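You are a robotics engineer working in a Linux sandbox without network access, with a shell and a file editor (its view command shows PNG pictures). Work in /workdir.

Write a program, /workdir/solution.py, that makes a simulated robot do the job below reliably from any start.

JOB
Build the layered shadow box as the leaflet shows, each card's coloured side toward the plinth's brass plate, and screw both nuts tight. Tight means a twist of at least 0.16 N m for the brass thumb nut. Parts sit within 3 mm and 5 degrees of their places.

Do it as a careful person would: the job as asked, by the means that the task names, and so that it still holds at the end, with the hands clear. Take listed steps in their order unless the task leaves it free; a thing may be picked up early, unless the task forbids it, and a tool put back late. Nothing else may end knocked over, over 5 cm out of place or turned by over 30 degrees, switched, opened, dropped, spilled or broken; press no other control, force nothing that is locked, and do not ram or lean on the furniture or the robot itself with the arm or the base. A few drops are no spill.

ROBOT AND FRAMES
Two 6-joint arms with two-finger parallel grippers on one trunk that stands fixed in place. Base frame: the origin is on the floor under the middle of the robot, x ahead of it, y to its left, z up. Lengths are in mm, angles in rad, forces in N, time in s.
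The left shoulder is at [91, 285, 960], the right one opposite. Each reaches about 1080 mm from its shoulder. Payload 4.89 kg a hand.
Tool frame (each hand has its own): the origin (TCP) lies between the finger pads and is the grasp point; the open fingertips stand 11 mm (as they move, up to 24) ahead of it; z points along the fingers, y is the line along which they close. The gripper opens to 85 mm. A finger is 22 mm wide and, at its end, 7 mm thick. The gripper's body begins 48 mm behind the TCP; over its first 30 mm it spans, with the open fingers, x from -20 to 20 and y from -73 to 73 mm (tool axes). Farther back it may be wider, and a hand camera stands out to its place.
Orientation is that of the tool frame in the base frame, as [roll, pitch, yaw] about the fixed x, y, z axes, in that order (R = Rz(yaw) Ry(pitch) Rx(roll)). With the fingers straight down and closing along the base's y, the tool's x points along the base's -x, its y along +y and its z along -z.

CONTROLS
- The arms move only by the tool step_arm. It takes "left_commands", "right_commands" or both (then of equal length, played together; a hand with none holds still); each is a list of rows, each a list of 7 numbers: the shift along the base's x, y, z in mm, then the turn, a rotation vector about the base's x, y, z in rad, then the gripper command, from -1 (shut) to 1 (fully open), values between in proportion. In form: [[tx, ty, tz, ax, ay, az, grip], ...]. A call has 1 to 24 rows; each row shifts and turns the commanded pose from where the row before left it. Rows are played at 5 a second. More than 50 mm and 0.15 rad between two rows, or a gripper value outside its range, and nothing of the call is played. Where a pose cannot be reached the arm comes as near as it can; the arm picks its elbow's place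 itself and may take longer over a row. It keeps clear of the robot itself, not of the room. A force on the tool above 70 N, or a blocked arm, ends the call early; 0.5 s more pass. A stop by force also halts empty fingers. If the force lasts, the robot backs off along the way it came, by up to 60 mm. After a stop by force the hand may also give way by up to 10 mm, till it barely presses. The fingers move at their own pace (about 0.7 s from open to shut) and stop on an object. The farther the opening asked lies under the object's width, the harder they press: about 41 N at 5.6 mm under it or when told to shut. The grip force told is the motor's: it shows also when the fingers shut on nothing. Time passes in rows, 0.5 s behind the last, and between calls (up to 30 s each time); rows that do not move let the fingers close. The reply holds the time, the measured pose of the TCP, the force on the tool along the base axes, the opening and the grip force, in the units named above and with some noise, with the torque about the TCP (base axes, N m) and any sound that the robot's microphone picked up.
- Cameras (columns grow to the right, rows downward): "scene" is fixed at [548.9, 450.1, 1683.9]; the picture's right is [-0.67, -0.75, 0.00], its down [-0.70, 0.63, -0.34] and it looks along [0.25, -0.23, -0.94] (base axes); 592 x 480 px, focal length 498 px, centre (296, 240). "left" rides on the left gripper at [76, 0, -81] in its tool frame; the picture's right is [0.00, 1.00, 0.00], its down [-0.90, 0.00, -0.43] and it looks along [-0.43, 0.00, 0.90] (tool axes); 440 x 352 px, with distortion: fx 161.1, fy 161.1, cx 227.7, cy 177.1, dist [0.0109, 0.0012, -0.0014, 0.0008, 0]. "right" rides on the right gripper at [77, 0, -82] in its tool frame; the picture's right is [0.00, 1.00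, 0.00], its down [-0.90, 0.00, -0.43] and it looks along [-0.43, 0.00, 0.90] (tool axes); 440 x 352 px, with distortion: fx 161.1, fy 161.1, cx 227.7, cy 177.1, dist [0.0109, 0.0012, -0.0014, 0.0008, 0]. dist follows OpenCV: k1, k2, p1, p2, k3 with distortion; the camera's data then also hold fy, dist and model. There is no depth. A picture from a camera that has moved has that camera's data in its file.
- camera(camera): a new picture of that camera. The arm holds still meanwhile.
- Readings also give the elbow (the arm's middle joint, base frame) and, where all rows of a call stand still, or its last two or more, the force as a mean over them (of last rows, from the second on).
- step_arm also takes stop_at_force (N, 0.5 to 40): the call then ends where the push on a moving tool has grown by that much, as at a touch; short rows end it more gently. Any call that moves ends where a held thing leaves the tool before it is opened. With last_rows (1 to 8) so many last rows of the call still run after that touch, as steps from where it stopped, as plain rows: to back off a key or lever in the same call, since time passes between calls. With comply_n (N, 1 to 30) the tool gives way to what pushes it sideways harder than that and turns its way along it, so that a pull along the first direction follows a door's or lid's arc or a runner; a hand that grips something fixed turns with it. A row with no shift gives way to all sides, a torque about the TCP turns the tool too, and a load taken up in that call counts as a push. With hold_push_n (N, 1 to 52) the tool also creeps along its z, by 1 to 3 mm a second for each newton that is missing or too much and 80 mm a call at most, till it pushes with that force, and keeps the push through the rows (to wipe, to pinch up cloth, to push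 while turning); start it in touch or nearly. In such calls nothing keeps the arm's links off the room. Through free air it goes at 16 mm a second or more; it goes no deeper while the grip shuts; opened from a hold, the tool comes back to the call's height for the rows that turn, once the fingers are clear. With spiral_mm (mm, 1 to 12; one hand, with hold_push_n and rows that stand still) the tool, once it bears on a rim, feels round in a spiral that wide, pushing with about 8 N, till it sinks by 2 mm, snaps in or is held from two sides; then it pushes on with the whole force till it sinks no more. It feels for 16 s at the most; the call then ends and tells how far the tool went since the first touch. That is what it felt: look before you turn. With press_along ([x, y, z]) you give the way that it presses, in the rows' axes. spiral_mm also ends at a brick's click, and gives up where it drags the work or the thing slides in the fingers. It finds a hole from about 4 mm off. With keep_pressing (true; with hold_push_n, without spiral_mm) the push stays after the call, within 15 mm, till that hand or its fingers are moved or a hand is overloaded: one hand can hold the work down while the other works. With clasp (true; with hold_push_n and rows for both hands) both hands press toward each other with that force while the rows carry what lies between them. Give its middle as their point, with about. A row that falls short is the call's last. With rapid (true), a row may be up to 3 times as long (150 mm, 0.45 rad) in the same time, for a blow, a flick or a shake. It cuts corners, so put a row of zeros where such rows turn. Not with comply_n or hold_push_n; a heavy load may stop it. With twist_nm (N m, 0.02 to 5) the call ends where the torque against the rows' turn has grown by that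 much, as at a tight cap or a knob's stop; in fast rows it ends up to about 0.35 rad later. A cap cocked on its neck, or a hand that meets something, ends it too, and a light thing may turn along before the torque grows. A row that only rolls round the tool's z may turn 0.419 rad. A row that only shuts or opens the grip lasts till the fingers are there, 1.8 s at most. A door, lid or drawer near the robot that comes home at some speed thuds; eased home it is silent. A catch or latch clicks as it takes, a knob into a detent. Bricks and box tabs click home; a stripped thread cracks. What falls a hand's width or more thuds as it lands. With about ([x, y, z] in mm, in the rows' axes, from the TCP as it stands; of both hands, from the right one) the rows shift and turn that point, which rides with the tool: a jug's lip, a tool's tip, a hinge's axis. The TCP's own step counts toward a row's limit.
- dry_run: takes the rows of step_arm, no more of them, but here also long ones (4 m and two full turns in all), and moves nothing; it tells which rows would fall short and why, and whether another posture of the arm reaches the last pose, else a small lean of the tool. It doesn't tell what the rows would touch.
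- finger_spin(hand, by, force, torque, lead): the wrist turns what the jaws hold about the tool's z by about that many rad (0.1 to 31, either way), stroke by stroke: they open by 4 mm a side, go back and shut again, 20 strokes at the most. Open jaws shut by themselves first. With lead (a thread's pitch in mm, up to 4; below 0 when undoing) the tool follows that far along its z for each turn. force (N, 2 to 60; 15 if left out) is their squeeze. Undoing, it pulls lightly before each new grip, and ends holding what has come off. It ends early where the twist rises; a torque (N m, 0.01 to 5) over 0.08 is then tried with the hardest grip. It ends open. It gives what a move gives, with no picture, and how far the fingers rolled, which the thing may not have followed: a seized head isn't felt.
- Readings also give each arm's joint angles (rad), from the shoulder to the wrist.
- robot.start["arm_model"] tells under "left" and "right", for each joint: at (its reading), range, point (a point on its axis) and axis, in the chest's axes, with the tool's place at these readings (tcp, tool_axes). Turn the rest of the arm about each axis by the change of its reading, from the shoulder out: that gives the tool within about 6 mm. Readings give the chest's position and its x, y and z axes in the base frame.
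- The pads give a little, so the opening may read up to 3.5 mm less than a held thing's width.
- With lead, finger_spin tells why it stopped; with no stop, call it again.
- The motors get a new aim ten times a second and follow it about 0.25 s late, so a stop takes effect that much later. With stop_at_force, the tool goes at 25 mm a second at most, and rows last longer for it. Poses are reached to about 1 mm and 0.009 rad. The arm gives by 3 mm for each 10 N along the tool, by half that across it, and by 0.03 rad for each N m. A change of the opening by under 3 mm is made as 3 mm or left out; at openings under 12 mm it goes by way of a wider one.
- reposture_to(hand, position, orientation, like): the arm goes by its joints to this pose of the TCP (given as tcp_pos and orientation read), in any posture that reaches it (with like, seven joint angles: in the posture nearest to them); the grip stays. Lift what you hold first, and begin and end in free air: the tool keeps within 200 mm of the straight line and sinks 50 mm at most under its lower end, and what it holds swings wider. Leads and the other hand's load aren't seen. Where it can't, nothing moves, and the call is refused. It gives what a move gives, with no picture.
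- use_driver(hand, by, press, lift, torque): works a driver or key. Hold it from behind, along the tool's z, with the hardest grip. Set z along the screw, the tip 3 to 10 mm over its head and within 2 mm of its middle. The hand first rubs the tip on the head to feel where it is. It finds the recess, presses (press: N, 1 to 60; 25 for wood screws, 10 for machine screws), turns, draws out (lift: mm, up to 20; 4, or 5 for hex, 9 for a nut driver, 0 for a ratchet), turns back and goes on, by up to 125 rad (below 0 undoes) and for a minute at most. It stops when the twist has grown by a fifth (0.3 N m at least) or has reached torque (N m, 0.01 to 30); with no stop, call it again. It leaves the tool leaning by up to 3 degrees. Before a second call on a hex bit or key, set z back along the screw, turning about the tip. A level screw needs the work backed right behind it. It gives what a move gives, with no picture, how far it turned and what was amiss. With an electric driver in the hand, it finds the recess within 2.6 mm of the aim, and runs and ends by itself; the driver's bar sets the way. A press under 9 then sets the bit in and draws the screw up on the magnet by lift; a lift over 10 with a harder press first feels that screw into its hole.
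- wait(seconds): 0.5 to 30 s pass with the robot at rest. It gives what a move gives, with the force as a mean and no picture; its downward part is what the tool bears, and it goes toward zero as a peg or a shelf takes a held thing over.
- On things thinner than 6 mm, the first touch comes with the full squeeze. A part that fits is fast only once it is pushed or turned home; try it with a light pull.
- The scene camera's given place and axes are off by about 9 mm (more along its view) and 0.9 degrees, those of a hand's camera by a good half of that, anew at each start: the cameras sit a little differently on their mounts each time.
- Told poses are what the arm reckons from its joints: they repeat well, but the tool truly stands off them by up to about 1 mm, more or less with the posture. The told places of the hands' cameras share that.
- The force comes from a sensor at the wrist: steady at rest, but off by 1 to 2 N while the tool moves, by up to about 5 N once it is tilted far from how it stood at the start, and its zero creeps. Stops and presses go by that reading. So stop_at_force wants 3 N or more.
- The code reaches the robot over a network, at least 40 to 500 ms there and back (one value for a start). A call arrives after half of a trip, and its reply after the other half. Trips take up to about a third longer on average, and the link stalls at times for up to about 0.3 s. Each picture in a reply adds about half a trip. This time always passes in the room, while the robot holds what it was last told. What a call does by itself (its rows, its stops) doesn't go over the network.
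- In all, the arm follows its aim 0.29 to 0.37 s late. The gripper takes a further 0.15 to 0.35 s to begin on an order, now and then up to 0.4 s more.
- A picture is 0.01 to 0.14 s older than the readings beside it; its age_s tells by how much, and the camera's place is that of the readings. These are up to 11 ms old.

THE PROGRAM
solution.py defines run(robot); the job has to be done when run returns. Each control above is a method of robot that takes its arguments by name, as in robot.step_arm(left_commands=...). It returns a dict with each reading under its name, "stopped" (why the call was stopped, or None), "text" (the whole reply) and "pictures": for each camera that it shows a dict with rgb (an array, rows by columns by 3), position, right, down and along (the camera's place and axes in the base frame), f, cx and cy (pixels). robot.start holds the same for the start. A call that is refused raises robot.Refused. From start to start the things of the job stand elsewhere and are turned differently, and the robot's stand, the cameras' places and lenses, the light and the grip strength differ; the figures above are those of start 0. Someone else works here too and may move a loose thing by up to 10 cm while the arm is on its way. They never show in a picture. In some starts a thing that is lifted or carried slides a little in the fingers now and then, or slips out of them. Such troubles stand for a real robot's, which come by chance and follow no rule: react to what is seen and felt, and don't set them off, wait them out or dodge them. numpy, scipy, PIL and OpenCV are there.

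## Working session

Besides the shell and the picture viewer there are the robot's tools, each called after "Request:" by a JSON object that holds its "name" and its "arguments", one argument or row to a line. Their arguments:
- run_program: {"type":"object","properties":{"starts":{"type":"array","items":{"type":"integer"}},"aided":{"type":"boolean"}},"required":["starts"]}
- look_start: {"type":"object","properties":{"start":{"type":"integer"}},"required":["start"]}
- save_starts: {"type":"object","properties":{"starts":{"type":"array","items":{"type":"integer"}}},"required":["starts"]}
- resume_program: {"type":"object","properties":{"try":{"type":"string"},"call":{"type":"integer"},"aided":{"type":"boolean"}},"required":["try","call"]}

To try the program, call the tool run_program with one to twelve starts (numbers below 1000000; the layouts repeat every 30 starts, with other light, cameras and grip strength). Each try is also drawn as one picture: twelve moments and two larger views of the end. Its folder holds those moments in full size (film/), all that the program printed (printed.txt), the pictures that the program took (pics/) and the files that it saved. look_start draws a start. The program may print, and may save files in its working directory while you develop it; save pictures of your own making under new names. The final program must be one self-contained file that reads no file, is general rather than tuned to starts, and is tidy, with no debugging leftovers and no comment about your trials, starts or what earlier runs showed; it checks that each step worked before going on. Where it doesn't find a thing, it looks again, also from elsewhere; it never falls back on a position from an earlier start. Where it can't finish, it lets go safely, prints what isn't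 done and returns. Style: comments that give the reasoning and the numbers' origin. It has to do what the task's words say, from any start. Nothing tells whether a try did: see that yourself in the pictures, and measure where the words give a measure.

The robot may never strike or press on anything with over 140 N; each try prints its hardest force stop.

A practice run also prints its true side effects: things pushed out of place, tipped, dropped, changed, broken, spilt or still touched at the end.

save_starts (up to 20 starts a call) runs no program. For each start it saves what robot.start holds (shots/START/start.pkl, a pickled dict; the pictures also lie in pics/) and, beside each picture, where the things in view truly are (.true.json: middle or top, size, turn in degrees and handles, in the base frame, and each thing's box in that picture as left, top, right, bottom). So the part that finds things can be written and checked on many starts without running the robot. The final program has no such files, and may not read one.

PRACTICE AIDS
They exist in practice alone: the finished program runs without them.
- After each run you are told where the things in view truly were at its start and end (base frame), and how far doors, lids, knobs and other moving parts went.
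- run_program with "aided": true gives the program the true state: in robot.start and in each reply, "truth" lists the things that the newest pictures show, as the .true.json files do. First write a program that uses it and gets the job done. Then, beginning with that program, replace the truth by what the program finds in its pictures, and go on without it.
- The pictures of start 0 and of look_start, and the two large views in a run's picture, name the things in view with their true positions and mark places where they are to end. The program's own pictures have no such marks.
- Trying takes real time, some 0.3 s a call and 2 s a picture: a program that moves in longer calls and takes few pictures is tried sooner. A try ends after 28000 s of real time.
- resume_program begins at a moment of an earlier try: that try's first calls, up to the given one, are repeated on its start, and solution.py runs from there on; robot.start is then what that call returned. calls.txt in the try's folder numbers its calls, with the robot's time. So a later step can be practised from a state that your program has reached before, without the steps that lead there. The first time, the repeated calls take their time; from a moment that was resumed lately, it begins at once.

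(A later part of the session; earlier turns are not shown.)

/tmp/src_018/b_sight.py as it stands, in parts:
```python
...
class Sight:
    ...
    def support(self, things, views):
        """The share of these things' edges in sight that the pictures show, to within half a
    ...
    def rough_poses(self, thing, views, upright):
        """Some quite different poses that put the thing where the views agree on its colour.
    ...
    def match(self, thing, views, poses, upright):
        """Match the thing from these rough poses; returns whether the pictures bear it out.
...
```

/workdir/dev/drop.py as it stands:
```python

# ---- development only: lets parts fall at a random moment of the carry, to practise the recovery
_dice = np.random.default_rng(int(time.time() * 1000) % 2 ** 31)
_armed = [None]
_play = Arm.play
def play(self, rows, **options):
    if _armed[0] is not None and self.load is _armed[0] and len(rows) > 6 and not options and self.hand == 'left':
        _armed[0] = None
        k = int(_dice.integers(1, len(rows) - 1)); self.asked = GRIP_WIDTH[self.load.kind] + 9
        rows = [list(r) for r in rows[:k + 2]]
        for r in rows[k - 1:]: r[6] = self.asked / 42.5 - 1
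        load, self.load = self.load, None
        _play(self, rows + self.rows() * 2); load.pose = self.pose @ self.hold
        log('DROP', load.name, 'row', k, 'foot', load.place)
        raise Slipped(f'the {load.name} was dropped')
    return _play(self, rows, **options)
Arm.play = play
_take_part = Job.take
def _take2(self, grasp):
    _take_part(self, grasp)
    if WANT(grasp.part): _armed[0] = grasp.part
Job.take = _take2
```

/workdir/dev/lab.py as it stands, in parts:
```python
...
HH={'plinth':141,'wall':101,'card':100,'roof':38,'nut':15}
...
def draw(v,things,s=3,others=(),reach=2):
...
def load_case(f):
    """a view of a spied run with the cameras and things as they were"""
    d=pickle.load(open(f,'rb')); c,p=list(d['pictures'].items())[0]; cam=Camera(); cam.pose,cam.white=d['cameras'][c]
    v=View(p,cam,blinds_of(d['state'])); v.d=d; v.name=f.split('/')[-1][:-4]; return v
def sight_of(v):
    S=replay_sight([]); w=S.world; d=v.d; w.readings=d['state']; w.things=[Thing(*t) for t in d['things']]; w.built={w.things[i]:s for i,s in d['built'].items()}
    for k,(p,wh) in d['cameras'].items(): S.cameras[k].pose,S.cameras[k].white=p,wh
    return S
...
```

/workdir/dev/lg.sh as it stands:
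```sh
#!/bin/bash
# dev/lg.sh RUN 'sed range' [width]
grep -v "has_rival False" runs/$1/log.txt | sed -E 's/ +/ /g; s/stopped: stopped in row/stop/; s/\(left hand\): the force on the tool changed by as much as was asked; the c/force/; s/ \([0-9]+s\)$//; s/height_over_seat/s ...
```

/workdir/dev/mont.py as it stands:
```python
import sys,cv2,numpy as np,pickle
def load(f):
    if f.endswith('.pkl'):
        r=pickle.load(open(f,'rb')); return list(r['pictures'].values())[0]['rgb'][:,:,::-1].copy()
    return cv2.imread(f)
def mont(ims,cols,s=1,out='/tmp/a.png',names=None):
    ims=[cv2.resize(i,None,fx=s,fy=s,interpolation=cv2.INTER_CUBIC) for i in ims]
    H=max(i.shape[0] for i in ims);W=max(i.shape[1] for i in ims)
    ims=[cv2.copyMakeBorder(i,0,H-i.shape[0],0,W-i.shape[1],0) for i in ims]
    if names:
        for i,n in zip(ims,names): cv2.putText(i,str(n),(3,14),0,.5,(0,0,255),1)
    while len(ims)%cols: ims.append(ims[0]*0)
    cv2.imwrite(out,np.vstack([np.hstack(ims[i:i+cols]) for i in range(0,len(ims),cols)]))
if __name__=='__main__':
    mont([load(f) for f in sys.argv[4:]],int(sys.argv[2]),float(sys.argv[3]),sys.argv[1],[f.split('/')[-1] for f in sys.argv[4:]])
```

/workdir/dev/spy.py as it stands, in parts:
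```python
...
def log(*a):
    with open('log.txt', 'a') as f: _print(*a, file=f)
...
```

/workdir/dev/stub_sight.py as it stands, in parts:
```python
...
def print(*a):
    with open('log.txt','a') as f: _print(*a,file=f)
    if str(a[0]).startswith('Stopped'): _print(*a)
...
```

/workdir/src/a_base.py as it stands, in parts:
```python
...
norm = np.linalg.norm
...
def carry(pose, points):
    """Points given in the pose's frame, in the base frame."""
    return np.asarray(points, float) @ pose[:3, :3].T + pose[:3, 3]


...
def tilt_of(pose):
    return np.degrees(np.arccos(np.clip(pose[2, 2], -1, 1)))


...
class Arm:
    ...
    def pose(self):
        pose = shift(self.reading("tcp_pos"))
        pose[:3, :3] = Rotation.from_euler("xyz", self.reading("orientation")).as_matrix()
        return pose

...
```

Request:
{"name": "run_program", "arguments": {
  "starts": [0,2,3,5,8,10,12,14,19,20],
  "aided": true
}}

```text
start 0: the program ran to its end; ended at 428 s after 206 calls; force stops 0; side effects: none; picture: runs/021_start0/film.png
truly, at the start (base frame, mm): weighted plinth middle [855.0, 255.0, 820.0], turned -90.0 degrees; grooved side wall middle [719.0, 73.0, 799.0], turned 180.0 degrees; grooved side wall middle [659.0, 73.0, 799.0], turned 0.0 degrees; yellow sky card middle [790.0, 437.0, 799.0], turned -90.0 degrees; pink mountain card middle [795.0, 73.0, 799.0], turned -90.0 degrees; purple hill card middle [930.0, 437.0, 799.0], turned -90.0 degrees; blue sail card middle [930.0, 73.0, 799.0], turned -90.0 degrees; green tree card middle [860.0, 437.0, 799.0], turned -90.0 degrees; black grass card middle [720.0, 437.0, 799.0], turned -90.0 degrees; clear pane middle [862.0, 73.0, 799.0], turned -90.0 degrees; crested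 roof middle [694.0, 255.0, 768.0], turned -90.0 degrees; brass thumb nut middle [635.0, 559.0, 747.0], turned 175.0 degrees; brass thumb nut middle [822.0, 420.0, 756.0], turned 10.0 degrees
truly, at the end (base frame, mm): weighted plinth middle [855.0, 255.0, 820.0], turned -90.0 degrees; grooved side wall middle [854.0, 188.0, 819.0], turned 89.0 degrees; grooved side wall middle [855.0, 322.0, 819.0], turned -91.0 degrees; yellow sky card middle [896.0, 255.0, 819.0], turned -91.0 degrees; pink mountain card middle [883.0, 255.0, 819.0], turned -91.0 degrees; purple hill card middle [869.0, 256.0, 819.0], turned -91.0 degrees; blue sail card middle [855.0, 255.0, 819.0], turned -90.0 degrees; green tree card middle [884.0, 415.0, 766.0], turned -90.0 degrees; black grass card middle [827.0, 255.0, 819.0], turned -90.0 degrees; clear pane middle [813.0, 256.0, 819.0], turned -91.0 degrees; crested roof middle [694.0, 255.0, 768.0], turned -90.0 degrees; brass thumb nut middle [635.0, 559.0, 747.0], turned 175.0 degrees; brass thumb nut middle [822.0, 421.0, 756.0], turned 14.0 degrees; cream project board middle [790.0, 255.0, 754.0], turned -90.0 degrees
Stopped, because collected. Not fitted: green card, roof, nut, nut.

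start 2: the program ran to its end; ended at 286 s after 154 calls; force stops 0; side effects: none; picture: runs/021_start2/film.png
truly, at the start (base frame, mm): weighted plinth middle [855.0, 255.0, 820.0], turned -90.0 degrees; grooved side wall middle [719.0, 73.0, 799.0], turned 180.0 degrees; grooved side wall middle [659.0, 73.0, 799.0], turned 0.0 degrees; yellow sky card middle [790.0, 437.0, 799.0], turned -90.0 degrees; pink mountain card middle [795.0, 73.0, 799.0], turned -90.0 degrees; purple hill card middle [930.0, 437.0, 799.0], turned -90.0 degrees; blue sail card middle [930.0, 73.0, 799.0], turned -90.0 degrees; green tree card middle [860.0, 437.0, 799.0], turned -90.0 degrees; black grass card middle [720.0, 437.0, 799.0], turned -90.0 degrees; clear pane middle [862.0, 73.0, 799.0], turned -90.0 degrees; crested roof middle [694.0, 255.0, 768.0], turned -90.0 degrees; brass thumb nut middle [960.0, 498.0, 756.0], turned -178.0 degrees; brass thumb nut middle [643.0, 509.0, 756.0], turned 99.0 degrees
truly, at the end (base frame, mm): weighted plinth middle [855.0, 255.0, 820.0], turned -90.0 degrees; grooved side wall middle [855.0, 187.0, 820.0], turned 90.0 degrees; grooved side wall middle [855.0, 322.0, 820.0], turned -91.0 degrees; yellow sky card middle [855.0, 256.0, 886.0], turned -96.0 degrees; pink mountain card middle [848.0, 257.0, 890.0], turned -90.0 degrees; purple hill card middle [882.0, 264.0, 887.0], turned -88.0 degrees; blue sail card middle [930.0, 73.0, 799.0], turned -90.0 degrees; green tree card middle [860.0, 437.0, 799.0], turned -90.0 degrees; black grass card middle [720.0, 437.0, 799.0], turned -90.0 degrees; clear pane middle [862.0, 73.0, 799.0], turned -90.0 degrees; crested roof middle [694.0, 255.0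, 768.0], turned -90.0 degrees; brass thumb nut middle [960.0, 498.0, 756.0], turned -178.0 degrees; brass thumb nut middle [643.0, 509.0, 756.0], turned 99.0 degrees; shadow box leaflet middle [1079.0, 255.0, 873.0], turned -90.0 degrees; cream project board middle [790.0, 255.0, 754.0], turned -90.0 degrees
CRASH KeyError(<<run_path>.Thing object at 0x7f1ea0660c50>)

start 3: the program ran to its end; ended at 320 s after 156 calls; force stops 0; side effects: none; picture: runs/021_start3/film.png
truly, at the start (base frame, mm): weighted plinth middle [855.0, 255.0, 820.0], turned -90.0 degrees; grooved side wall middle [719.0, 73.0, 799.0], turned 180.0 degrees; grooved side wall middle [659.0, 73.0, 799.0], turned 0.0 degrees; yellow sky card middle [790.0, 437.0, 799.0], turned -90.0 degrees; pink mountain card middle [795.0, 73.0, 799.0], turned -90.0 degrees; purple hill card middle [930.0, 437.0, 799.0], turned -90.0 degrees; blue sail card middle [930.0, 73.0, 799.0], turned -90.0 degrees; green tree card middle [860.0, 437.0, 799.0], turned -90.0 degrees; black grass card middle [720.0, 437.0, 799.0], turned -90.0 degrees; clear pane middle [862.0, 73.0, 799.0], turned -90.0 degrees; crested roof middle [694.0, 255.0, 768.0], turned -90.0 degrees; brass thumb nut middle [600.0, 323.0, 749.0], turned 92.0 degrees; brass thumb nut middle [655.0, 560.0, 747.0], turned -111.0 degrees
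truly, at the end (base frame, mm): weighted plinth middle [855.0, 255.0, 820.0], turned -90.0 degrees; grooved side wall middle [854.0, 188.0, 819.0], turned 90.0 degrees; grooved side wall middle [855.0, 322.0, 819.0], turned -90.0 degrees; yellow sky card middle [896.0, 255.0, 819.0], turned -90.0 degrees; pink mountain card middle [882.0, 254.0, 819.0], turned -90.0 degrees; purple hill card middle [868.0, 256.0, 819.0], turned -90.0 degrees; blue sail card middle [854.0, 255.0, 819.0], turned -91.0 degrees; green tree card middle [846.0, 437.0, 799.0], turned -90.0 degrees; black grass card middle [720.0, 437.0, 799.0], turned -90.0 degrees; clear pane middle [862.0, 73.0, 799.0], turned -90.0 degrees; crested roof middle [694.0, 255.0, 768.0], turned -90.0 degrees; brass thumb nut middle [600.0, 323.0, 749.0], turned 92.0 degrees; brass thumb nut middle [655.0, 560.0, 747.0], turned -111.0 degrees; cream project board middle [790.0, 255.0, 754.0], turned -90.0 degrees
Stopped, because no free way for the left arm. Not fitted: green card, black card, clear pane, roof, nut, nut.

start 5: the program ran to its end; ended at 320 s after 155 calls; force stops 0; side effects: none; picture: runs/021_start5/film.png
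truly, at the start (base frame, mm): weighted plinth middle [855.0, 255.0, 820.0], turned -90.0 degrees; grooved side wall middle [719.0, 73.0, 799.0], turned 180.0 degrees; grooved side wall middle [659.0, 73.0, 799.0], turned 0.0 degrees; yellow sky card middle [790.0, 437.0, 799.0], turned -90.0 degrees; pink mountain card middle [795.0, 73.0, 799.0], turned -90.0 degrees; purple hill card middle [930.0, 437.0, 799.0], turned -90.0 degrees; blue sail card middle [930.0, 73.0, 799.0], turned -90.0 degrees; green tree card middle [860.0, 437.0, 799.0], turned -90.0 degrees; black grass card middle [720.0, 437.0, 799.0], turned -90.0 degrees; clear pane middle [862.0, 73.0, 799.0], turned -90.0 degrees; crested roof middle [694.0, 255.0, 768.0], turned -90.0 degrees; brass thumb nut middle [747.0, 552.0, 747.0], turned -16.0 degrees; brass thumb nut middle [615.0, 138.0, 756.0], turned -53.0 degrees; cream project board middle [790.0, 255.0, 754.0], turned -90.0 degrees
truly, at the end (base frame, mm): weighted plinth middle [855.0, 255.0, 820.0], turned -90.0 degrees; grooved side wall middle [855.0, 188.0, 819.0], turned 90.0 degrees; grooved side wall middle [855.0, 322.0, 819.0], turned -90.0 degrees; yellow sky card middle [784.0, 300.0, 799.0], turned -90.0 degrees; pink mountain card middle [798.0, 73.0, 799.0], turned -90.0 degrees; purple hill card middle [869.0, 255.0, 819.0], turned -90.0 degrees; blue sail card middle [936.0, 71.0, 764.0], turned -85.0 degrees; green tree card middle [791.0, 437.0, 762.0], turned -93.0 degrees; black grass card middle [720.0, 437.0, 799.0], turned -90.0 degrees; clear pane middle [862.0, 73.0, 799.0], turned -90.0 degrees; crested roof middle [694.0, 255.0, 768.0], turned -90.0 degrees; brass thumb nut middle [747.0, 552.0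, 747.0], turned -16.0 degrees; brass thumb nut middle [615.0, 138.0, 756.0], turned -53.0 degrees; cream project board middle [790.0, 255.0, 754.0], turned -90.0 degrees
Stopped, because no free way for the left arm. Not fitted: yellow card, pink card, blue card, green card, black card, clear pane, roof, nut, nut.

start 8: the program ran to its end; ended at 364 s after 167 calls; force stops 0; side effects: none; picture: runs/021_start8/film.png
truly, at the start (base frame, mm): weighted plinth middle [855.0, 305.0, 820.0], turned -90.0 degrees; grooved side wall middle [719.0, 123.0, 799.0], turned 180.0 degrees; grooved side wall middle [659.0, 123.0, 799.0], turned 0.0 degrees; yellow sky card middle [790.0, 487.0, 799.0], turned -90.0 degrees; pink mountain card middle [795.0, 123.0, 799.0], turned -90.0 degrees; purple hill card middle [930.0, 487.0, 799.0], turned -90.0 degrees; blue sail card middle [930.0, 123.0, 799.0], turned -90.0 degrees; green tree card middle [860.0, 487.0, 799.0], turned -90.0 degrees; black grass card middle [720.0, 487.0, 799.0], turned -90.0 degrees; clear pane middle [862.0, 123.0, 799.0], turned -90.0 degrees; crested roof middle [694.0, 305.0, 768.0], turned -90.0 degrees; brass thumb nut middle [753.0, 538.0, 756.0], turned 154.0 degrees; brass thumb nut middle [601.0, 396.0, 750.0], turned 165.0 degrees; cream project board middle [790.0, 305.0, 754.0], turned -90.0 degrees
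truly, at the end (base frame, mm): weighted plinth middle [855.0, 305.0, 820.0], turned -90.0 degrees; grooved side wall middle [855.0, 237.0, 820.0], turned 90.0 degrees; grooved side wall middle [855.0, 372.0, 820.0], turned -90.0 degrees; yellow sky card middle [840.0, 303.0, 886.0], turned -110.0 degrees; pink mountain card middle [883.0, 304.0, 819.0], turned -90.0 degrees; purple hill card middle [870.0, 306.0, 819.0], turned -90.0 degrees; blue sail card middle [930.0, 123.0, 799.0], turned -90.0 degrees; green tree card middle [860.0, 487.0, 799.0], turned -90.0 degrees; black grass card middle [720.0, 487.0, 799.0], turned -90.0 degrees; clear pane middle [862.0, 123.0, 799.0], turned -90.0 degrees; crested roof middle [694.0, 305.0, 768.0], turned -90.0 degrees; brass thumb nut middle [753.0, 538.0, 756.0], turned 154.0 degrees; brass thumb nut middle [600.0, 396.0, 750.0], turned 165.0 degrees; cream project board middle [790.0, 305.0, 754.0], turned -90.0 degrees; shadow box leaflet middle [1079.0, 305.0, 873.0], turned -90.0 degrees
CRASH KeyError(<<run_path>.Thing object at 0x7fbb9d4e4c50>)

start 10: the program ran to its end; ended at 272 s after 121 calls; force stops 0; side effects: none; picture: runs/021_start10/film.png
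truly, at the start (base frame, mm): weighted plinth middle [855.0, 255.0, 820.0], turned -90.0 degrees; grooved side wall middle [719.0, 73.0, 799.0], turned 180.0 degrees; grooved side wall middle [659.0, 73.0, 799.0], turned 0.0 degrees; yellow sky card middle [790.0, 437.0, 799.0], turned -90.0 degrees; pink mountain card middle [795.0, 73.0, 799.0], turned -90.0 degrees; purple hill card middle [930.0, 437.0, 799.0], turned -90.0 degrees; blue sail card middle [930.0, 73.0, 799.0], turned -90.0 degrees; green tree card middle [860.0, 437.0, 799.0], turned -90.0 degrees; black grass card middle [720.0, 437.0, 799.0], turned -90.0 degrees; clear pane middle [862.0, 73.0, 799.0], turned -90.0 degrees; crested roof middle [694.0, 255.0, 768.0], turned -90.0 degrees; brass thumb nut middle [749.0, 448.0, 756.0], turned -17.0 degrees; brass thumb nut middle [618.0, 381.0, 756.0], turned -78.0 degrees
truly, at the end (base frame, mm): weighted plinth middle [847.0, 255.0, 820.0], turned -89.0 degrees; grooved side wall middle [848.0, 188.0, 820.0], turned 91.0 degrees; grooved side wall middle [845.0, 322.0, 819.0], turned -88.0 degrees; yellow sky card middle [889.0, 256.0, 819.0], turned -89.0 degrees; pink mountain card middle [860.0, 253.0, 890.0], turned -89.0 degrees; purple hill card middle [914.0, 438.0, 799.0], turned -89.0 degrees; blue sail card middle [923.0, 74.0, 799.0], turned -89.0 degrees; green tree card middle [844.0, 437.0, 799.0], turned -89.0 degrees; black grass card middle [704.0, 434.0, 799.0], turned -89.0 degrees; clear pane middle [855.0, 73.0, 799.0], turned -89.0 degrees; crested roof middle [686.0, 251.0, 768.0], turned -89.0 degrees; brass thumb nut middle [737.0, 445.0, 756.0], turned -15.0 degrees; brass thumb nut middle [607.0, 376.0,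 756.0], turned -77.0 degrees; cream project board middle [782.0, 253.0, 754.0], turned -89.0 degrees
Stopped, because no free way for the left arm. Not fitted: pink card, purple card, blue card, green card, black card, clear pane, roof, nut, nut.

start 12: the program ran to its end; ended at 543 s after 217 calls; force stops 0; side effects: none; picture: runs/021_start12/film.png
truly, at the start (base frame, mm): weighted plinth middle [855.0, 255.0, 820.0], turned -90.0 degrees; grooved side wall middle [719.0, 73.0, 799.0], turned 180.0 degrees; grooved side wall middle [659.0, 73.0, 799.0], turned 0.0 degrees; yellow sky card middle [790.0, 437.0, 799.0], turned -90.0 degrees; pink mountain card middle [795.0, 73.0, 799.0], turned -90.0 degrees; purple hill card middle [930.0, 437.0, 799.0], turned -90.0 degrees; blue sail card middle [930.0, 73.0, 799.0], turned -90.0 degrees; green tree card middle [860.0, 437.0, 799.0], turned -90.0 degrees; black grass card middle [720.0, 437.0, 799.0], turned -90.0 degrees; clear pane middle [862.0, 73.0, 799.0], turned -90.0 degrees; crested roof middle [694.0, 255.0, 768.0], turned -90.0 degrees; brass thumb nut middle [646.0, 381.0, 756.0], turned 149.0 degrees; brass thumb nut middle [748.0, 401.0, 756.0], turned 88.0 degrees; cream project board middle [790.0, 255.0, 754.0], turned -90.0 degrees
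truly, at the end (base frame, mm): weighted plinth middle [855.0, 255.0, 820.0], turned -90.0 degrees; grooved side wall middle [855.0, 188.0, 820.0], turned 90.0 degrees; grooved side wall middle [855.0, 322.0, 820.0], turned -90.0 degrees; yellow sky card middle [849.0, 252.0, 886.0], turned -100.0 degrees; pink mountain card middle [883.0, 254.0, 819.0], turned -90.0 degrees; purple hill card middle [869.0, 256.0, 819.0], turned -90.0 degrees; blue sail card middle [930.0, 73.0, 799.0], turned -90.0 degrees; green tree card middle [860.0, 437.0, 799.0], turned -90.0 degrees; black grass card middle [720.0, 437.0, 799.0], turned -90.0 degrees; clear pane middle [862.0, 73.0, 799.0], turned -90.0 degrees; crested roof middle [694.0, 255.0, 768.0], turned -90.0 degrees; brass thumb nut middle [646.0, 381.0, 756.0], turned 149.0 degrees; brass thumb nut middle [748.0, 401.0, 756.0], turned 88.0 degrees; cream project board middle [790.0, 255.0, 754.0], turned -90.0 degrees; shadow box leaflet middle [1079.0, 255.0, 873.0], turned -90.0 degrees
CRASH KeyError(<<run_path>.Thing object at 0x7f3ebba98c50>)

start 14: the program ran to its end; ended at 332 s after 165 calls; force stops 0; side effects: none; picture: runs/021_start14/film.png
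truly, at the start (base frame, mm): weighted plinth middle [855.0, 255.0, 820.0], turned -90.0 degrees; grooved side wall middle [719.0, 73.0, 799.0], turned 180.0 degrees; grooved side wall middle [659.0, 73.0, 799.0], turned 0.0 degrees; yellow sky card middle [790.0, 437.0, 799.0], turned -90.0 degrees; pink mountain card middle [795.0, 73.0, 799.0], turned -90.0 degrees; purple hill card middle [930.0, 437.0, 799.0], turned -90.0 degrees; blue sail card middle [930.0, 73.0, 799.0], turned -90.0 degrees; green tree card middle [860.0, 437.0, 799.0], turned -90.0 degrees; black grass card middle [720.0, 437.0, 799.0], turned -90.0 degrees; clear pane middle [862.0, 73.0, 799.0], turned -90.0 degrees; crested roof middle [694.0, 255.0, 768.0], turned -90.0 degrees; brass thumb nut middle [616.0, 455.0, 756.0], turned 150.0 degrees; brass thumb nut middle [755.0, 433.0, 756.0], turned -176.0 degrees
truly, at the end (base frame, mm): weighted plinth middle [855.0, 255.0, 820.0], turned -90.0 degrees; grooved side wall middle [855.0, 188.0, 819.0], turned 90.0 degrees; grooved side wall middle [855.0, 322.0, 819.0], turned -90.0 degrees; yellow sky card middle [790.0, 315.0, 799.0], turned -90.0 degrees; pink mountain card middle [742.0, 72.0, 759.0], turned -90.0 degrees; purple hill card middle [869.0, 255.0, 819.0], turned -90.0 degrees; blue sail card middle [855.0, 254.0, 819.0], turned -90.0 degrees; green tree card middle [869.0, 437.0, 766.0], turned -87.0 degrees; black grass card middle [720.0, 437.0, 799.0], turned -90.0 degrees; clear pane middle [862.0, 73.0, 799.0], turned -90.0 degrees; crested roof middle [694.0, 255.0, 768.0], turned -90.0 degrees; brass thumb nut middle [616.0, 455.0, 756.0], turned 150.0 degrees; brass thumb nut middle [755.0, 433.0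, 756.0], turned -176.0 degrees; cream project board middle [790.0, 255.0, 754.0], turned -90.0 degrees
Stopped, because no free way for the left arm. Not fitted: yellow card, pink card, green card, black card, clear pane, roof, nut, nut.

start 19: the program ran to its end; ended at 120 s after 50 calls; force stops 0; side effects: none; picture: runs/021_start19/film.png
truly, at the start (base frame, mm): weighted plinth middle [855.0, 355.0, 820.0], turned -90.0 degrees; grooved side wall middle [719.0, 173.0, 799.0], turned 180.0 degrees; grooved side wall middle [659.0, 173.0, 799.0], turned 0.0 degrees; yellow sky card middle [790.0, 537.0, 799.0], turned -90.0 degrees; pink mountain card middle [795.0, 173.0, 799.0], turned -90.0 degrees; purple hill card middle [930.0, 537.0, 799.0], turned -90.0 degrees; blue sail card middle [930.0, 173.0, 799.0], turned -90.0 degrees; green tree card middle [860.0, 537.0, 799.0], turned -90.0 degrees; black grass card middle [720.0, 537.0, 799.0], turned -90.0 degrees; clear pane middle [862.0, 173.0, 799.0], turned -90.0 degrees; crested roof middle [694.0, 355.0, 768.0], turned -90.0 degrees; brass thumb nut middle [682.0, 505.0, 756.0], turned 76.0 degrees; brass thumb nut middle [602.0, 549.0, 751.0], turned -105.0 degrees
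truly, at the end (base frame, mm): weighted plinth middle [855.0, 355.0, 820.0], turned -90.0 degrees; grooved side wall middle [724.0, 419.0, 781.0], turned -79.0 degrees; grooved side wall middle [781.0, 325.0, 779.0], turned -10.0 degrees; yellow sky card middle [790.0, 537.0, 799.0], turned -90.0 degrees; pink mountain card middle [795.0, 173.0, 799.0], turned -90.0 degrees; purple hill card middle [930.0, 537.0, 799.0], turned -90.0 degrees; blue sail card middle [930.0, 173.0, 799.0], turned -90.0 degrees; green tree card middle [860.0, 537.0, 799.0], turned -90.0 degrees; black grass card middle [724.0, 552.0, 799.0], turned -90.0 degrees; clear pane middle [862.0, 173.0, 799.0], turned -90.0 degrees; crested roof middle [693.0, 355.0, 768.0], turned -90.0 degrees; brass thumb nut middle [682.0, 505.0, 756.0], turned 76.0 degrees; cream project board middle [790.0, 355.0, 754.0], turned -90.0 degrees; red hole punch knob middle [820.0, -440.0, 848.0], slid to -0.0 (shut 0.0, open 12.0)
truly, parts that move: red hole punch knob slides from 0 (shut) to 12 (open) mm: -0 at the start, -0 to -0 on the way, -0 at the end
Stopped, because the left arm fell short of its goal. Not fitted: wall, wall, yellow card, pink card, purple card, blue card, green card, black card, clear pane, roof, nut, nut.

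start 20: the program ran to its end; ended at 446 s after 196 calls; force stops 0; side effects: none; picture: runs/021_start20/film.png
truly, at the start (base frame, mm): weighted plinth middle [855.0, 255.0, 820.0], turned -90.0 degrees; grooved side wall middle [719.0, 73.0, 799.0], turned 180.0 degrees; grooved side wall middle [659.0, 73.0, 799.0], turned 0.0 degrees; yellow sky card middle [790.0, 437.0, 799.0], turned -90.0 degrees; pink mountain card middle [795.0, 73.0, 799.0], turned -90.0 degrees; purple hill card middle [930.0, 437.0, 799.0], turned -90.0 degrees; blue sail card middle [930.0, 73.0, 799.0], turned -90.0 degrees; green tree card middle [860.0, 437.0, 799.0], turned -90.0 degrees; black grass card middle [720.0, 437.0, 799.0], turned -90.0 degrees; clear pane middle [862.0, 73.0, 799.0], turned -90.0 degrees; crested roof middle [694.0, 255.0, 768.0], turned -90.0 degrees; brass thumb nut middle [958.0, 548.0, 747.0], turned 123.0 degrees; brass thumb nut middle [639.0, 505.0, 756.0], turned 104.0 degrees
truly, at the end (base frame, mm): weighted plinth middle [855.0, 255.0, 820.0], turned -90.0 degrees; grooved side wall middle [855.0, 188.0, 819.0], turned 90.0 degrees; grooved side wall middle [855.0, 322.0, 819.0], turned -90.0 degrees; yellow sky card middle [896.0, 255.0, 819.0], turned -90.0 degrees; pink mountain card middle [830.0, 73.0, 798.0], turned -90.0 degrees; purple hill card middle [869.0, 256.0, 819.0], turned -90.0 degrees; blue sail card middle [855.0, 255.0, 819.0], turned -90.0 degrees; green tree card middle [841.0, 255.0, 819.0], turned -90.0 degrees; black grass card middle [827.0, 255.0, 819.0], turned -90.0 degrees; clear pane middle [866.0, 73.0, 799.0], turned -90.0 degrees; crested roof middle [694.0, 255.0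, 768.0], turned -90.0 degrees; brass thumb nut middle [958.0, 548.0, 747.0], turned 123.0 degrees; brass thumb nut middle [639.0, 505.0, 756.0], turned 104.0 degrees; cream project board middle [790.0, 255.0, 754.0], turned -90.0 degrees
Stopped, because the clear pane cannot be reached. Not fitted: pink card, clear pane, roof, nut, nut.
```

```bash
cd /workdir; for s in 0 2 3 5 8 10 12 14 19 20; do echo "== $s"; grep -hE "DROP|FALLEN|left the tool" runs/021_start$s/log.txt | sed -E 's/ +/ /g' | tr '\n' ' ' | sed 's/DROP/\nDROP/g' | cut -c1-150; echo; done | grep -v '^$'; tail -12 runs/021_start2/log.txt | cut -c1-160; dev/lg.sh 021_start10 '12,30p' 140
```

```text
== 0
DROP green card row 7 foot [840. 346.1 905.5] FALLEN green card first 34 ([884.0, 415.0, 766.0], -90.0, 90) 
== 2
DROP yellow card row 11 foot [898. 253. 885.9] FALLEN yellow card first 14 ([859.0, 250.0, 895.0], -92.0, 29) 
DROP pink card row 15 foot [883.8 254.1 886.1] FALLEN pink card first 20 ([856.0, 254.0, 894.0], -92.0, 30) FALLEN purple card first 32 ([882.0, 264.0
== 3
DROP green card row 4 foot [839.6 436.2 924.7] 
== 5
DROP yellow card row 5 foot [780.2 281.6 885.5] FALLEN yellow card first 14 ([784.0, 300.0, 799.0], -90.0, 0) 
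DROP pink card row 1 foot [796.1 74.1 874.6] FALLEN pink card first 20 ([798.0, 73.0, 799.0], -90.0, 4)  t=268.9 stopped: stopped in row 9 (left hand)
DROP green card row 6 foot [840.6 376.9 912.2] 
== 8
DROP yellow card row 9 foot [867.3 309.3 901. ] FALLEN yellow card first 14 ([825.0, 311.0, 871.0], -121.0, 90) FALLEN purple card first 31 ([869.0, 3
== 10
DROP pink card row 11 foot [881.9 256.6 886.3] FALLEN pink card first 19 ([868.0, 253.0, 891.0], -90.0, 34) 
== 12
DROP yellow card row 10 foot [897.5 254.9 885.3] FALLEN yellow card first 14 ([849.0, 256.0, 886.0], -105.0, 42) FALLEN pink card first 26 ([883.0, 25
== 14
DROP yellow card row 4 foot [781.3 280.2 885.2] FALLEN yellow card first 14 ([790.0, 315.0, 799.0], -90.0, 9) 
DROP pink card row 3 foot [806.1 103.7 881.3] FALLEN pink card first 20 ([742.0, 72.0, 759.0], -90.0, 100) 
DROP green card row 3 foot [840.7 436.7 925.1] 
== 19
DROP wall row 9 foot [789. 378.3 913.5] FALLEN wall first 7 ([782.0, 325.0, 779.0], -10.0, 77) 
DROP wall row 14 foot [854.7 293.3 918.1] 
== 20
DROP pink card row 1 foot [792.4 74.2 875.2] FALLEN pink card first 19 ([830.0, 73.0, 798.0], -90.0, 46) 
    ~~~~~~~~~^^
  File "solution.py", line 2056, in build
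    self.attempt(self.fit, card)
    ~~~~~~~~~~~~^^^^^^^^^^^^^^^^
  File "solution.py", line 2221, in attempt
    guess = self.landings(part)[-1]; self.arm.grip(20.); self.back_off(); part.pose = guess
            ~~~~~~~~~~~~~^^^^^^
  File "solution.py", line 1797, in landings
    near = [pose for pose in [self.taken_from[part], *seats] if norm((pose[:3, 3] - part.place)[:2]) < 15]
                              ~~~~~~~~~~~~~~~^^^^^^
KeyError: <<run_path>.Thing object at 0x7f1ea0660c50>

t=99 #7 thread wall [855.2 322.4 821.1] yaw -89.9 tilt 1.3 | err [ 0.2 0.4 -135.9] yaw -90.0 tilt 0 sup 0.00
t=102 #8 seat 0.5 wall [855.2 322.7 819.5] yaw -90.0 tilt 0.0 | err [0.2 0.7 0.5] yaw -90.0 tilt 0 sup 0.78
t=106 #9 confirm True wall [719.2 73.4 799.5] yaw 180.0 tilt 0.0 | err [0.2 0.4 0.5] yaw 180.0 tilt 0 sup 0.80
t=123 #10 check_load True wall [854.2 188.3 956.5] yaw 90.2 tilt 0.3 | err [0.2 0.3 0.5] yaw 90.0 tilt 0 sup 0.65
 t=131.3 stop 9 force tcp [856.4 188.5 970.2]
 spiral [857.1 188.6 890. ]
t=144 #10 thread wall [855.3 188.5 820.9] yaw 90.2 tilt 1.3 | err [ 0.3 -133.5 1.9] yaw -90.0 tilt 0 sup 0.00
t=147 #11 seat 0.4 wall [856.2 188.8 819.5] yaw 90.1 tilt 0.0 | err [1.2 0.8 0.5] yaw 90.0 tilt 0 sup 0.71
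t=153 #12 calibrate_right sup 0.53
t=160 #13 confirm True yellow card [790.6 437.7 799. ] yaw -90.0 tilt 0.2 | err [ 0.6 0.7 -0. ] yaw -90.0 tilt 0 sup 0.62
t=174 #15 check_load True yellow card [898.2 255.6 936. ] yaw -89.8 tilt 0.5 | err [0.2 0.6 1. ] yaw -90.0 tilt 0 sup 0.72
t=185 #17 seat 0.5 yellow card [897.5 256. 819. ] yaw -90.0 tilt 0.0 | err [0.5 1. 0. ] yaw -90.0 tilt 0 sup 0.52
t=189 #18 confirm True pink card [795.2 73.5 799. ] yaw -90.0 tilt 0.0 | err [ 0.2 0.5 -0. ] yaw -90.0 tilt 0 sup 0.59
DROP pink card row 11 foot [881.9 256.6 886.3]
FALLEN pink card first 19 ([868.0, 253.0, 891.0], -90.0, 34)
t=232 #24 confirm True purple card [930.5 437.4 799. ] yaw -90.0 tilt 0.3 | err [ 0.5 0.4 -0. ] yaw -90.0 tilt 0 sup 0.66
PRINT Stopped, because no free way for the left arm. Not fitted: pink card, purple card, blue card, green card, black card, clear pane, roof
 t=264.1 stop 16 (left hand): the force on the tool changed by as much as was asked; the tcp [931.6 435.3 807.8]
```

```bash
cd /workdir && python - <<'EOF'
import cv2,glob,numpy as np
ims=[]
for s in (0,2,3,5,8,10,12,14,19,20):
    fs=sorted(glob.glob(f'runs/021_start{s}/film/*'))
    if s==0: print(fs)
    f=[x for x in fs if 'end' not in x][-1]; im=cv2.imread(f); 
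    if s==0: print(im.shape)
    h,w=im.shape[:2]; im=im[int(h*.22):int(h*.98),int(w*.15):int(w*.85)]; im=cv2.resize(im,(380,334)); cv2.putText(im,str(s),(4,16),0,.6,(0,255,255),2); ims.append(im)
ims+= [0*ims[0]]*2
cv2.imwrite('/tmp/v.png',np.vstack([np.hstack(ims[i:i+4]) for i in range(0,12,4)]))
EOF
```

```text
['runs/021_start0/film/00_0s.png', 'runs/021_start0/film/01_22s.png', 'runs/021_start0/film/02_73s.png', 'runs/021_start0/film/03_97s.png', 'runs/021_start0/film/04_116s.png', 'runs/021_start0/film/05_146s.png', 'runs/021_start0/film/06_183s.png', 'runs/021_start0/film/07_215s.png', 'runs/021_start0/film/08_258s.png', 'runs/021_start0/film/09_310s.png', 'runs/021_start0/film/10_367s.png', 'runs/021_start0/film/11_428s.png']
(400, 640, 3)
```

View /tmp/v.png

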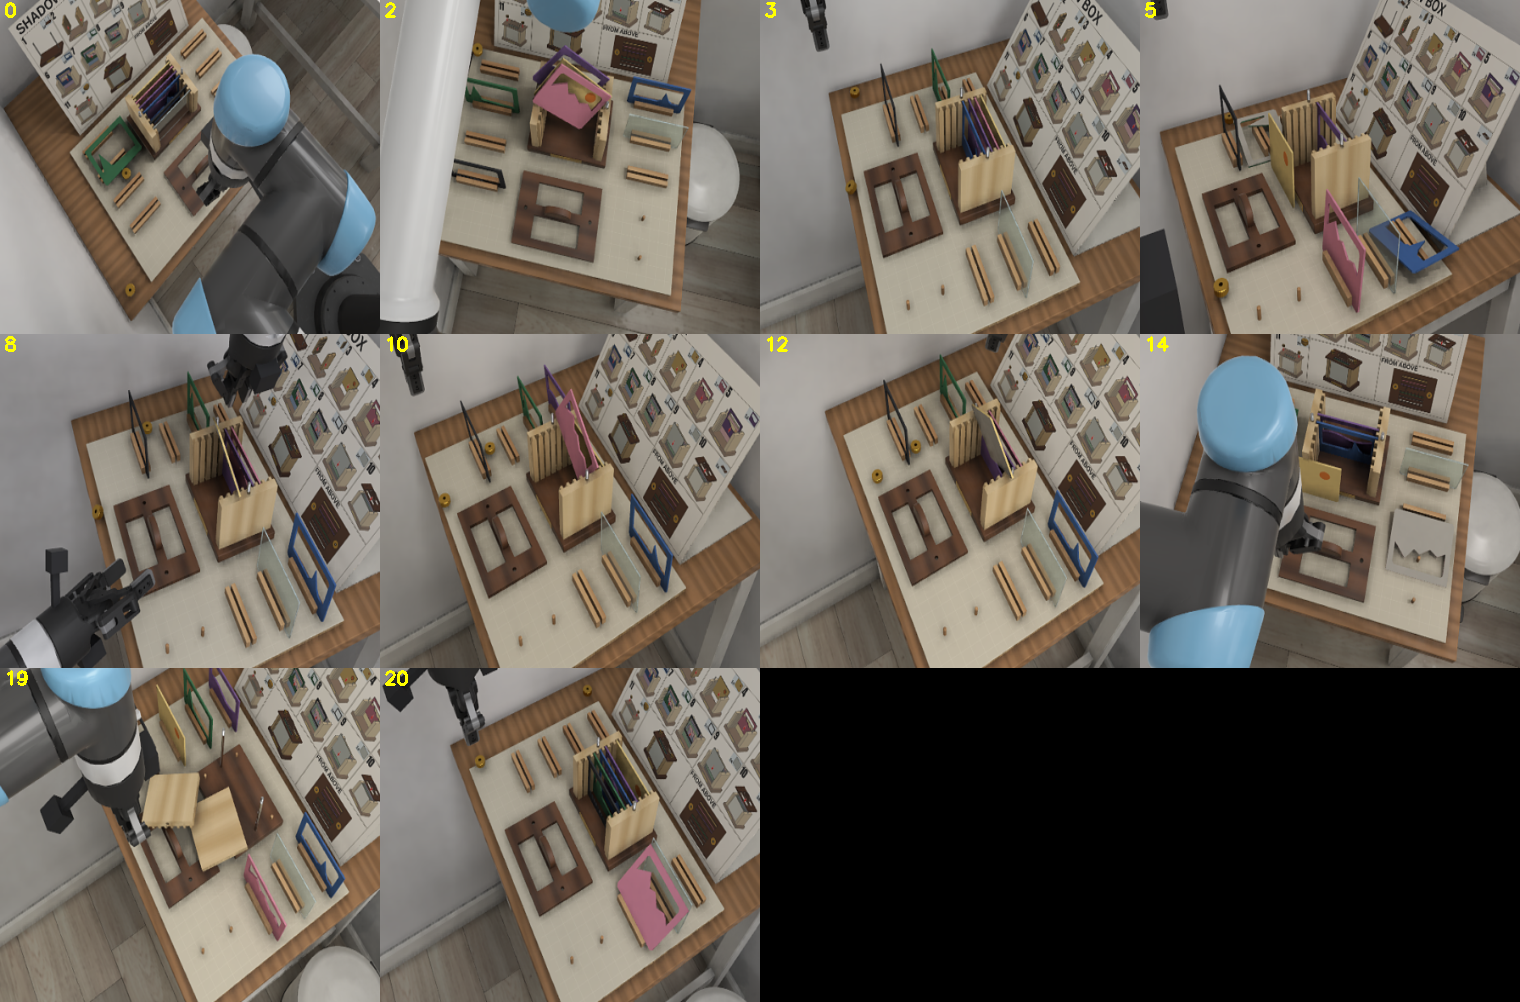

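```bash
cd /workdir && cat > dev/falls.py <<'EOF'
"""fallen-part cases: (run, first picture, name, truth)"""
exec(open('/workdir/dev/lab.py').read())
import re
def fall_cases(pattern='runs/02[1-9]_start*'):
    out=[]
    for r in sorted(glob.glob('/workdir/'+pattern)):
        if not os.path.exists(r+'/log.txt'): continue
        L=open(r+'/log.txt').read()
        for m in re.finditer(r'DROP (.*?) row \d+ foot \[(.*?)\]\nFALLEN (.*?) first (\d+) \(\[(.*?)\], (.*?), (.*?)\)',L):
            out.append((r,int(m[4]),m[3],np.array(eval(m[5])),float(m[6]),float(m[7]),np.array(m[2].split(),float)))
    return out
def load_fall(c):
    r,n,name=c[:3]
    fs=[glob.glob(f'{r}/{k:03d}_*.pkl') for k in range(n,n+5)]; fs=[f[0] for f in fs if f and ('wide' in f[0] or 'close' in f[0])]
    vs=[load_case(f) for f in fs]; S=sight_of(vs[0]); w=S.world
    for v in vs: v.camera=S.cameras['left']
    part=min((t for t in w.things if t.name==name),key=lambda t:norm((t.place-c[6])[:2]))
    return S,part,vs
def mid_of(p): return carry(p.pose,(0,0,HH[p.kind]/2))
EOF
cat > /tmp/f1.py <<'EOF'
exec(open('/workdir/dev/falls.py').read())
ims=[]
for c in fall_cases():
    S,p,vs=load_fall(c); t=time.time()
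    ok=S.match(p,vs[:2],np.array([p.pose,*S.rough_poses(p,vs[:2],False)]),False); e1=mid_of(p)-c[3]; s1=S.support([p],vs[:2])
    ok2=S.match(p,vs[2:],p.pose[None],False) if len(vs)>2 else None
    print(c[0][-11:],c[1],c[2],len(vs),'|',ok,e1.round(0),round(s1,2),'|',ok2,(mid_of(p)-c[3]).round(0),'tilt',round(tilt_of(p.pose)),c[5],round(S.support([p],vs[2:]),2),round(time.time()-t))
    v=vs[min(2,len(vs)-1)]; im=draw(v,[p],1,[x for x in S.world.things if x is not p]); ims.append(im)
while len(ims)%4: ims.append(0*ims[0])
cv2.imwrite('/tmp/v.png',np.vstack([np.hstack(ims[i:i+4]) for i in range(0,len(ims),4)]))
EOF
python /tmp/f1.py
```

```text
/021_start0 34 green card 5 | True [ 3.  1. -3.] 0.39 | True [-0.  0.  1.] tilt 91 90.0 0.49 8
021_start10 19 pink card 5 | True [-17.  12.  19.] 0.31 | False [-17.  12.  19.] tilt 115 34.0 0.17 8
021_start12 14 yellow card 5 | False [ 49.  -1. -67.] 0.03 | False [ 49.  -1. -67.] tilt 0 42.0 0.02 7
021_start14 14 yellow card 5 | True [-7. -7. 14.] 0.44 | False [-7. -7. 14.] tilt 86 9.0 0.15 8
021_start14 20 pink card 5 | True [-86. 181.  51.] 0.32 | False [-86. 181.  51.] tilt 89 100.0 0.16 8
021_start19 7 wall 5 | False [ 7. 54. 20.] 0.06 | False [ 7. 54. 20.] tilt 0 77.0 0.09 8
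/021_start2 14 yellow card 5 | False [ 38.   4. -76.] 0.11 | False [ 38.   4. -76.] tilt 0 29.0 0.07 7
/021_start2 20 pink card 5 | False [ 27.  -0. -75.] 0.1 | False [ 27.  -0. -75.] tilt 0 30.0 0.06 8
021_start20 19 pink card 5 | True [-56.   9.  24.] 0.33 | False [-56.   9.  24.] tilt 84 46.0 0.06 8
/021_start5 14 yellow card 5 | True [-0.  0.  0.] 0.68 | True [-0.  1.  0.] tilt 0 0.0 0.6 8
/021_start5 20 pink card 5 | True [ 0.  1. -2.] 0.62 | True [-1.  2. -0.] tilt 3 4.0 0.48 9
/021_start8 14 yellow card 5 | False [-16.  24. -38.] 0.41 | False [-16.  24. -38.] tilt 106 90.0 0.05 8
```

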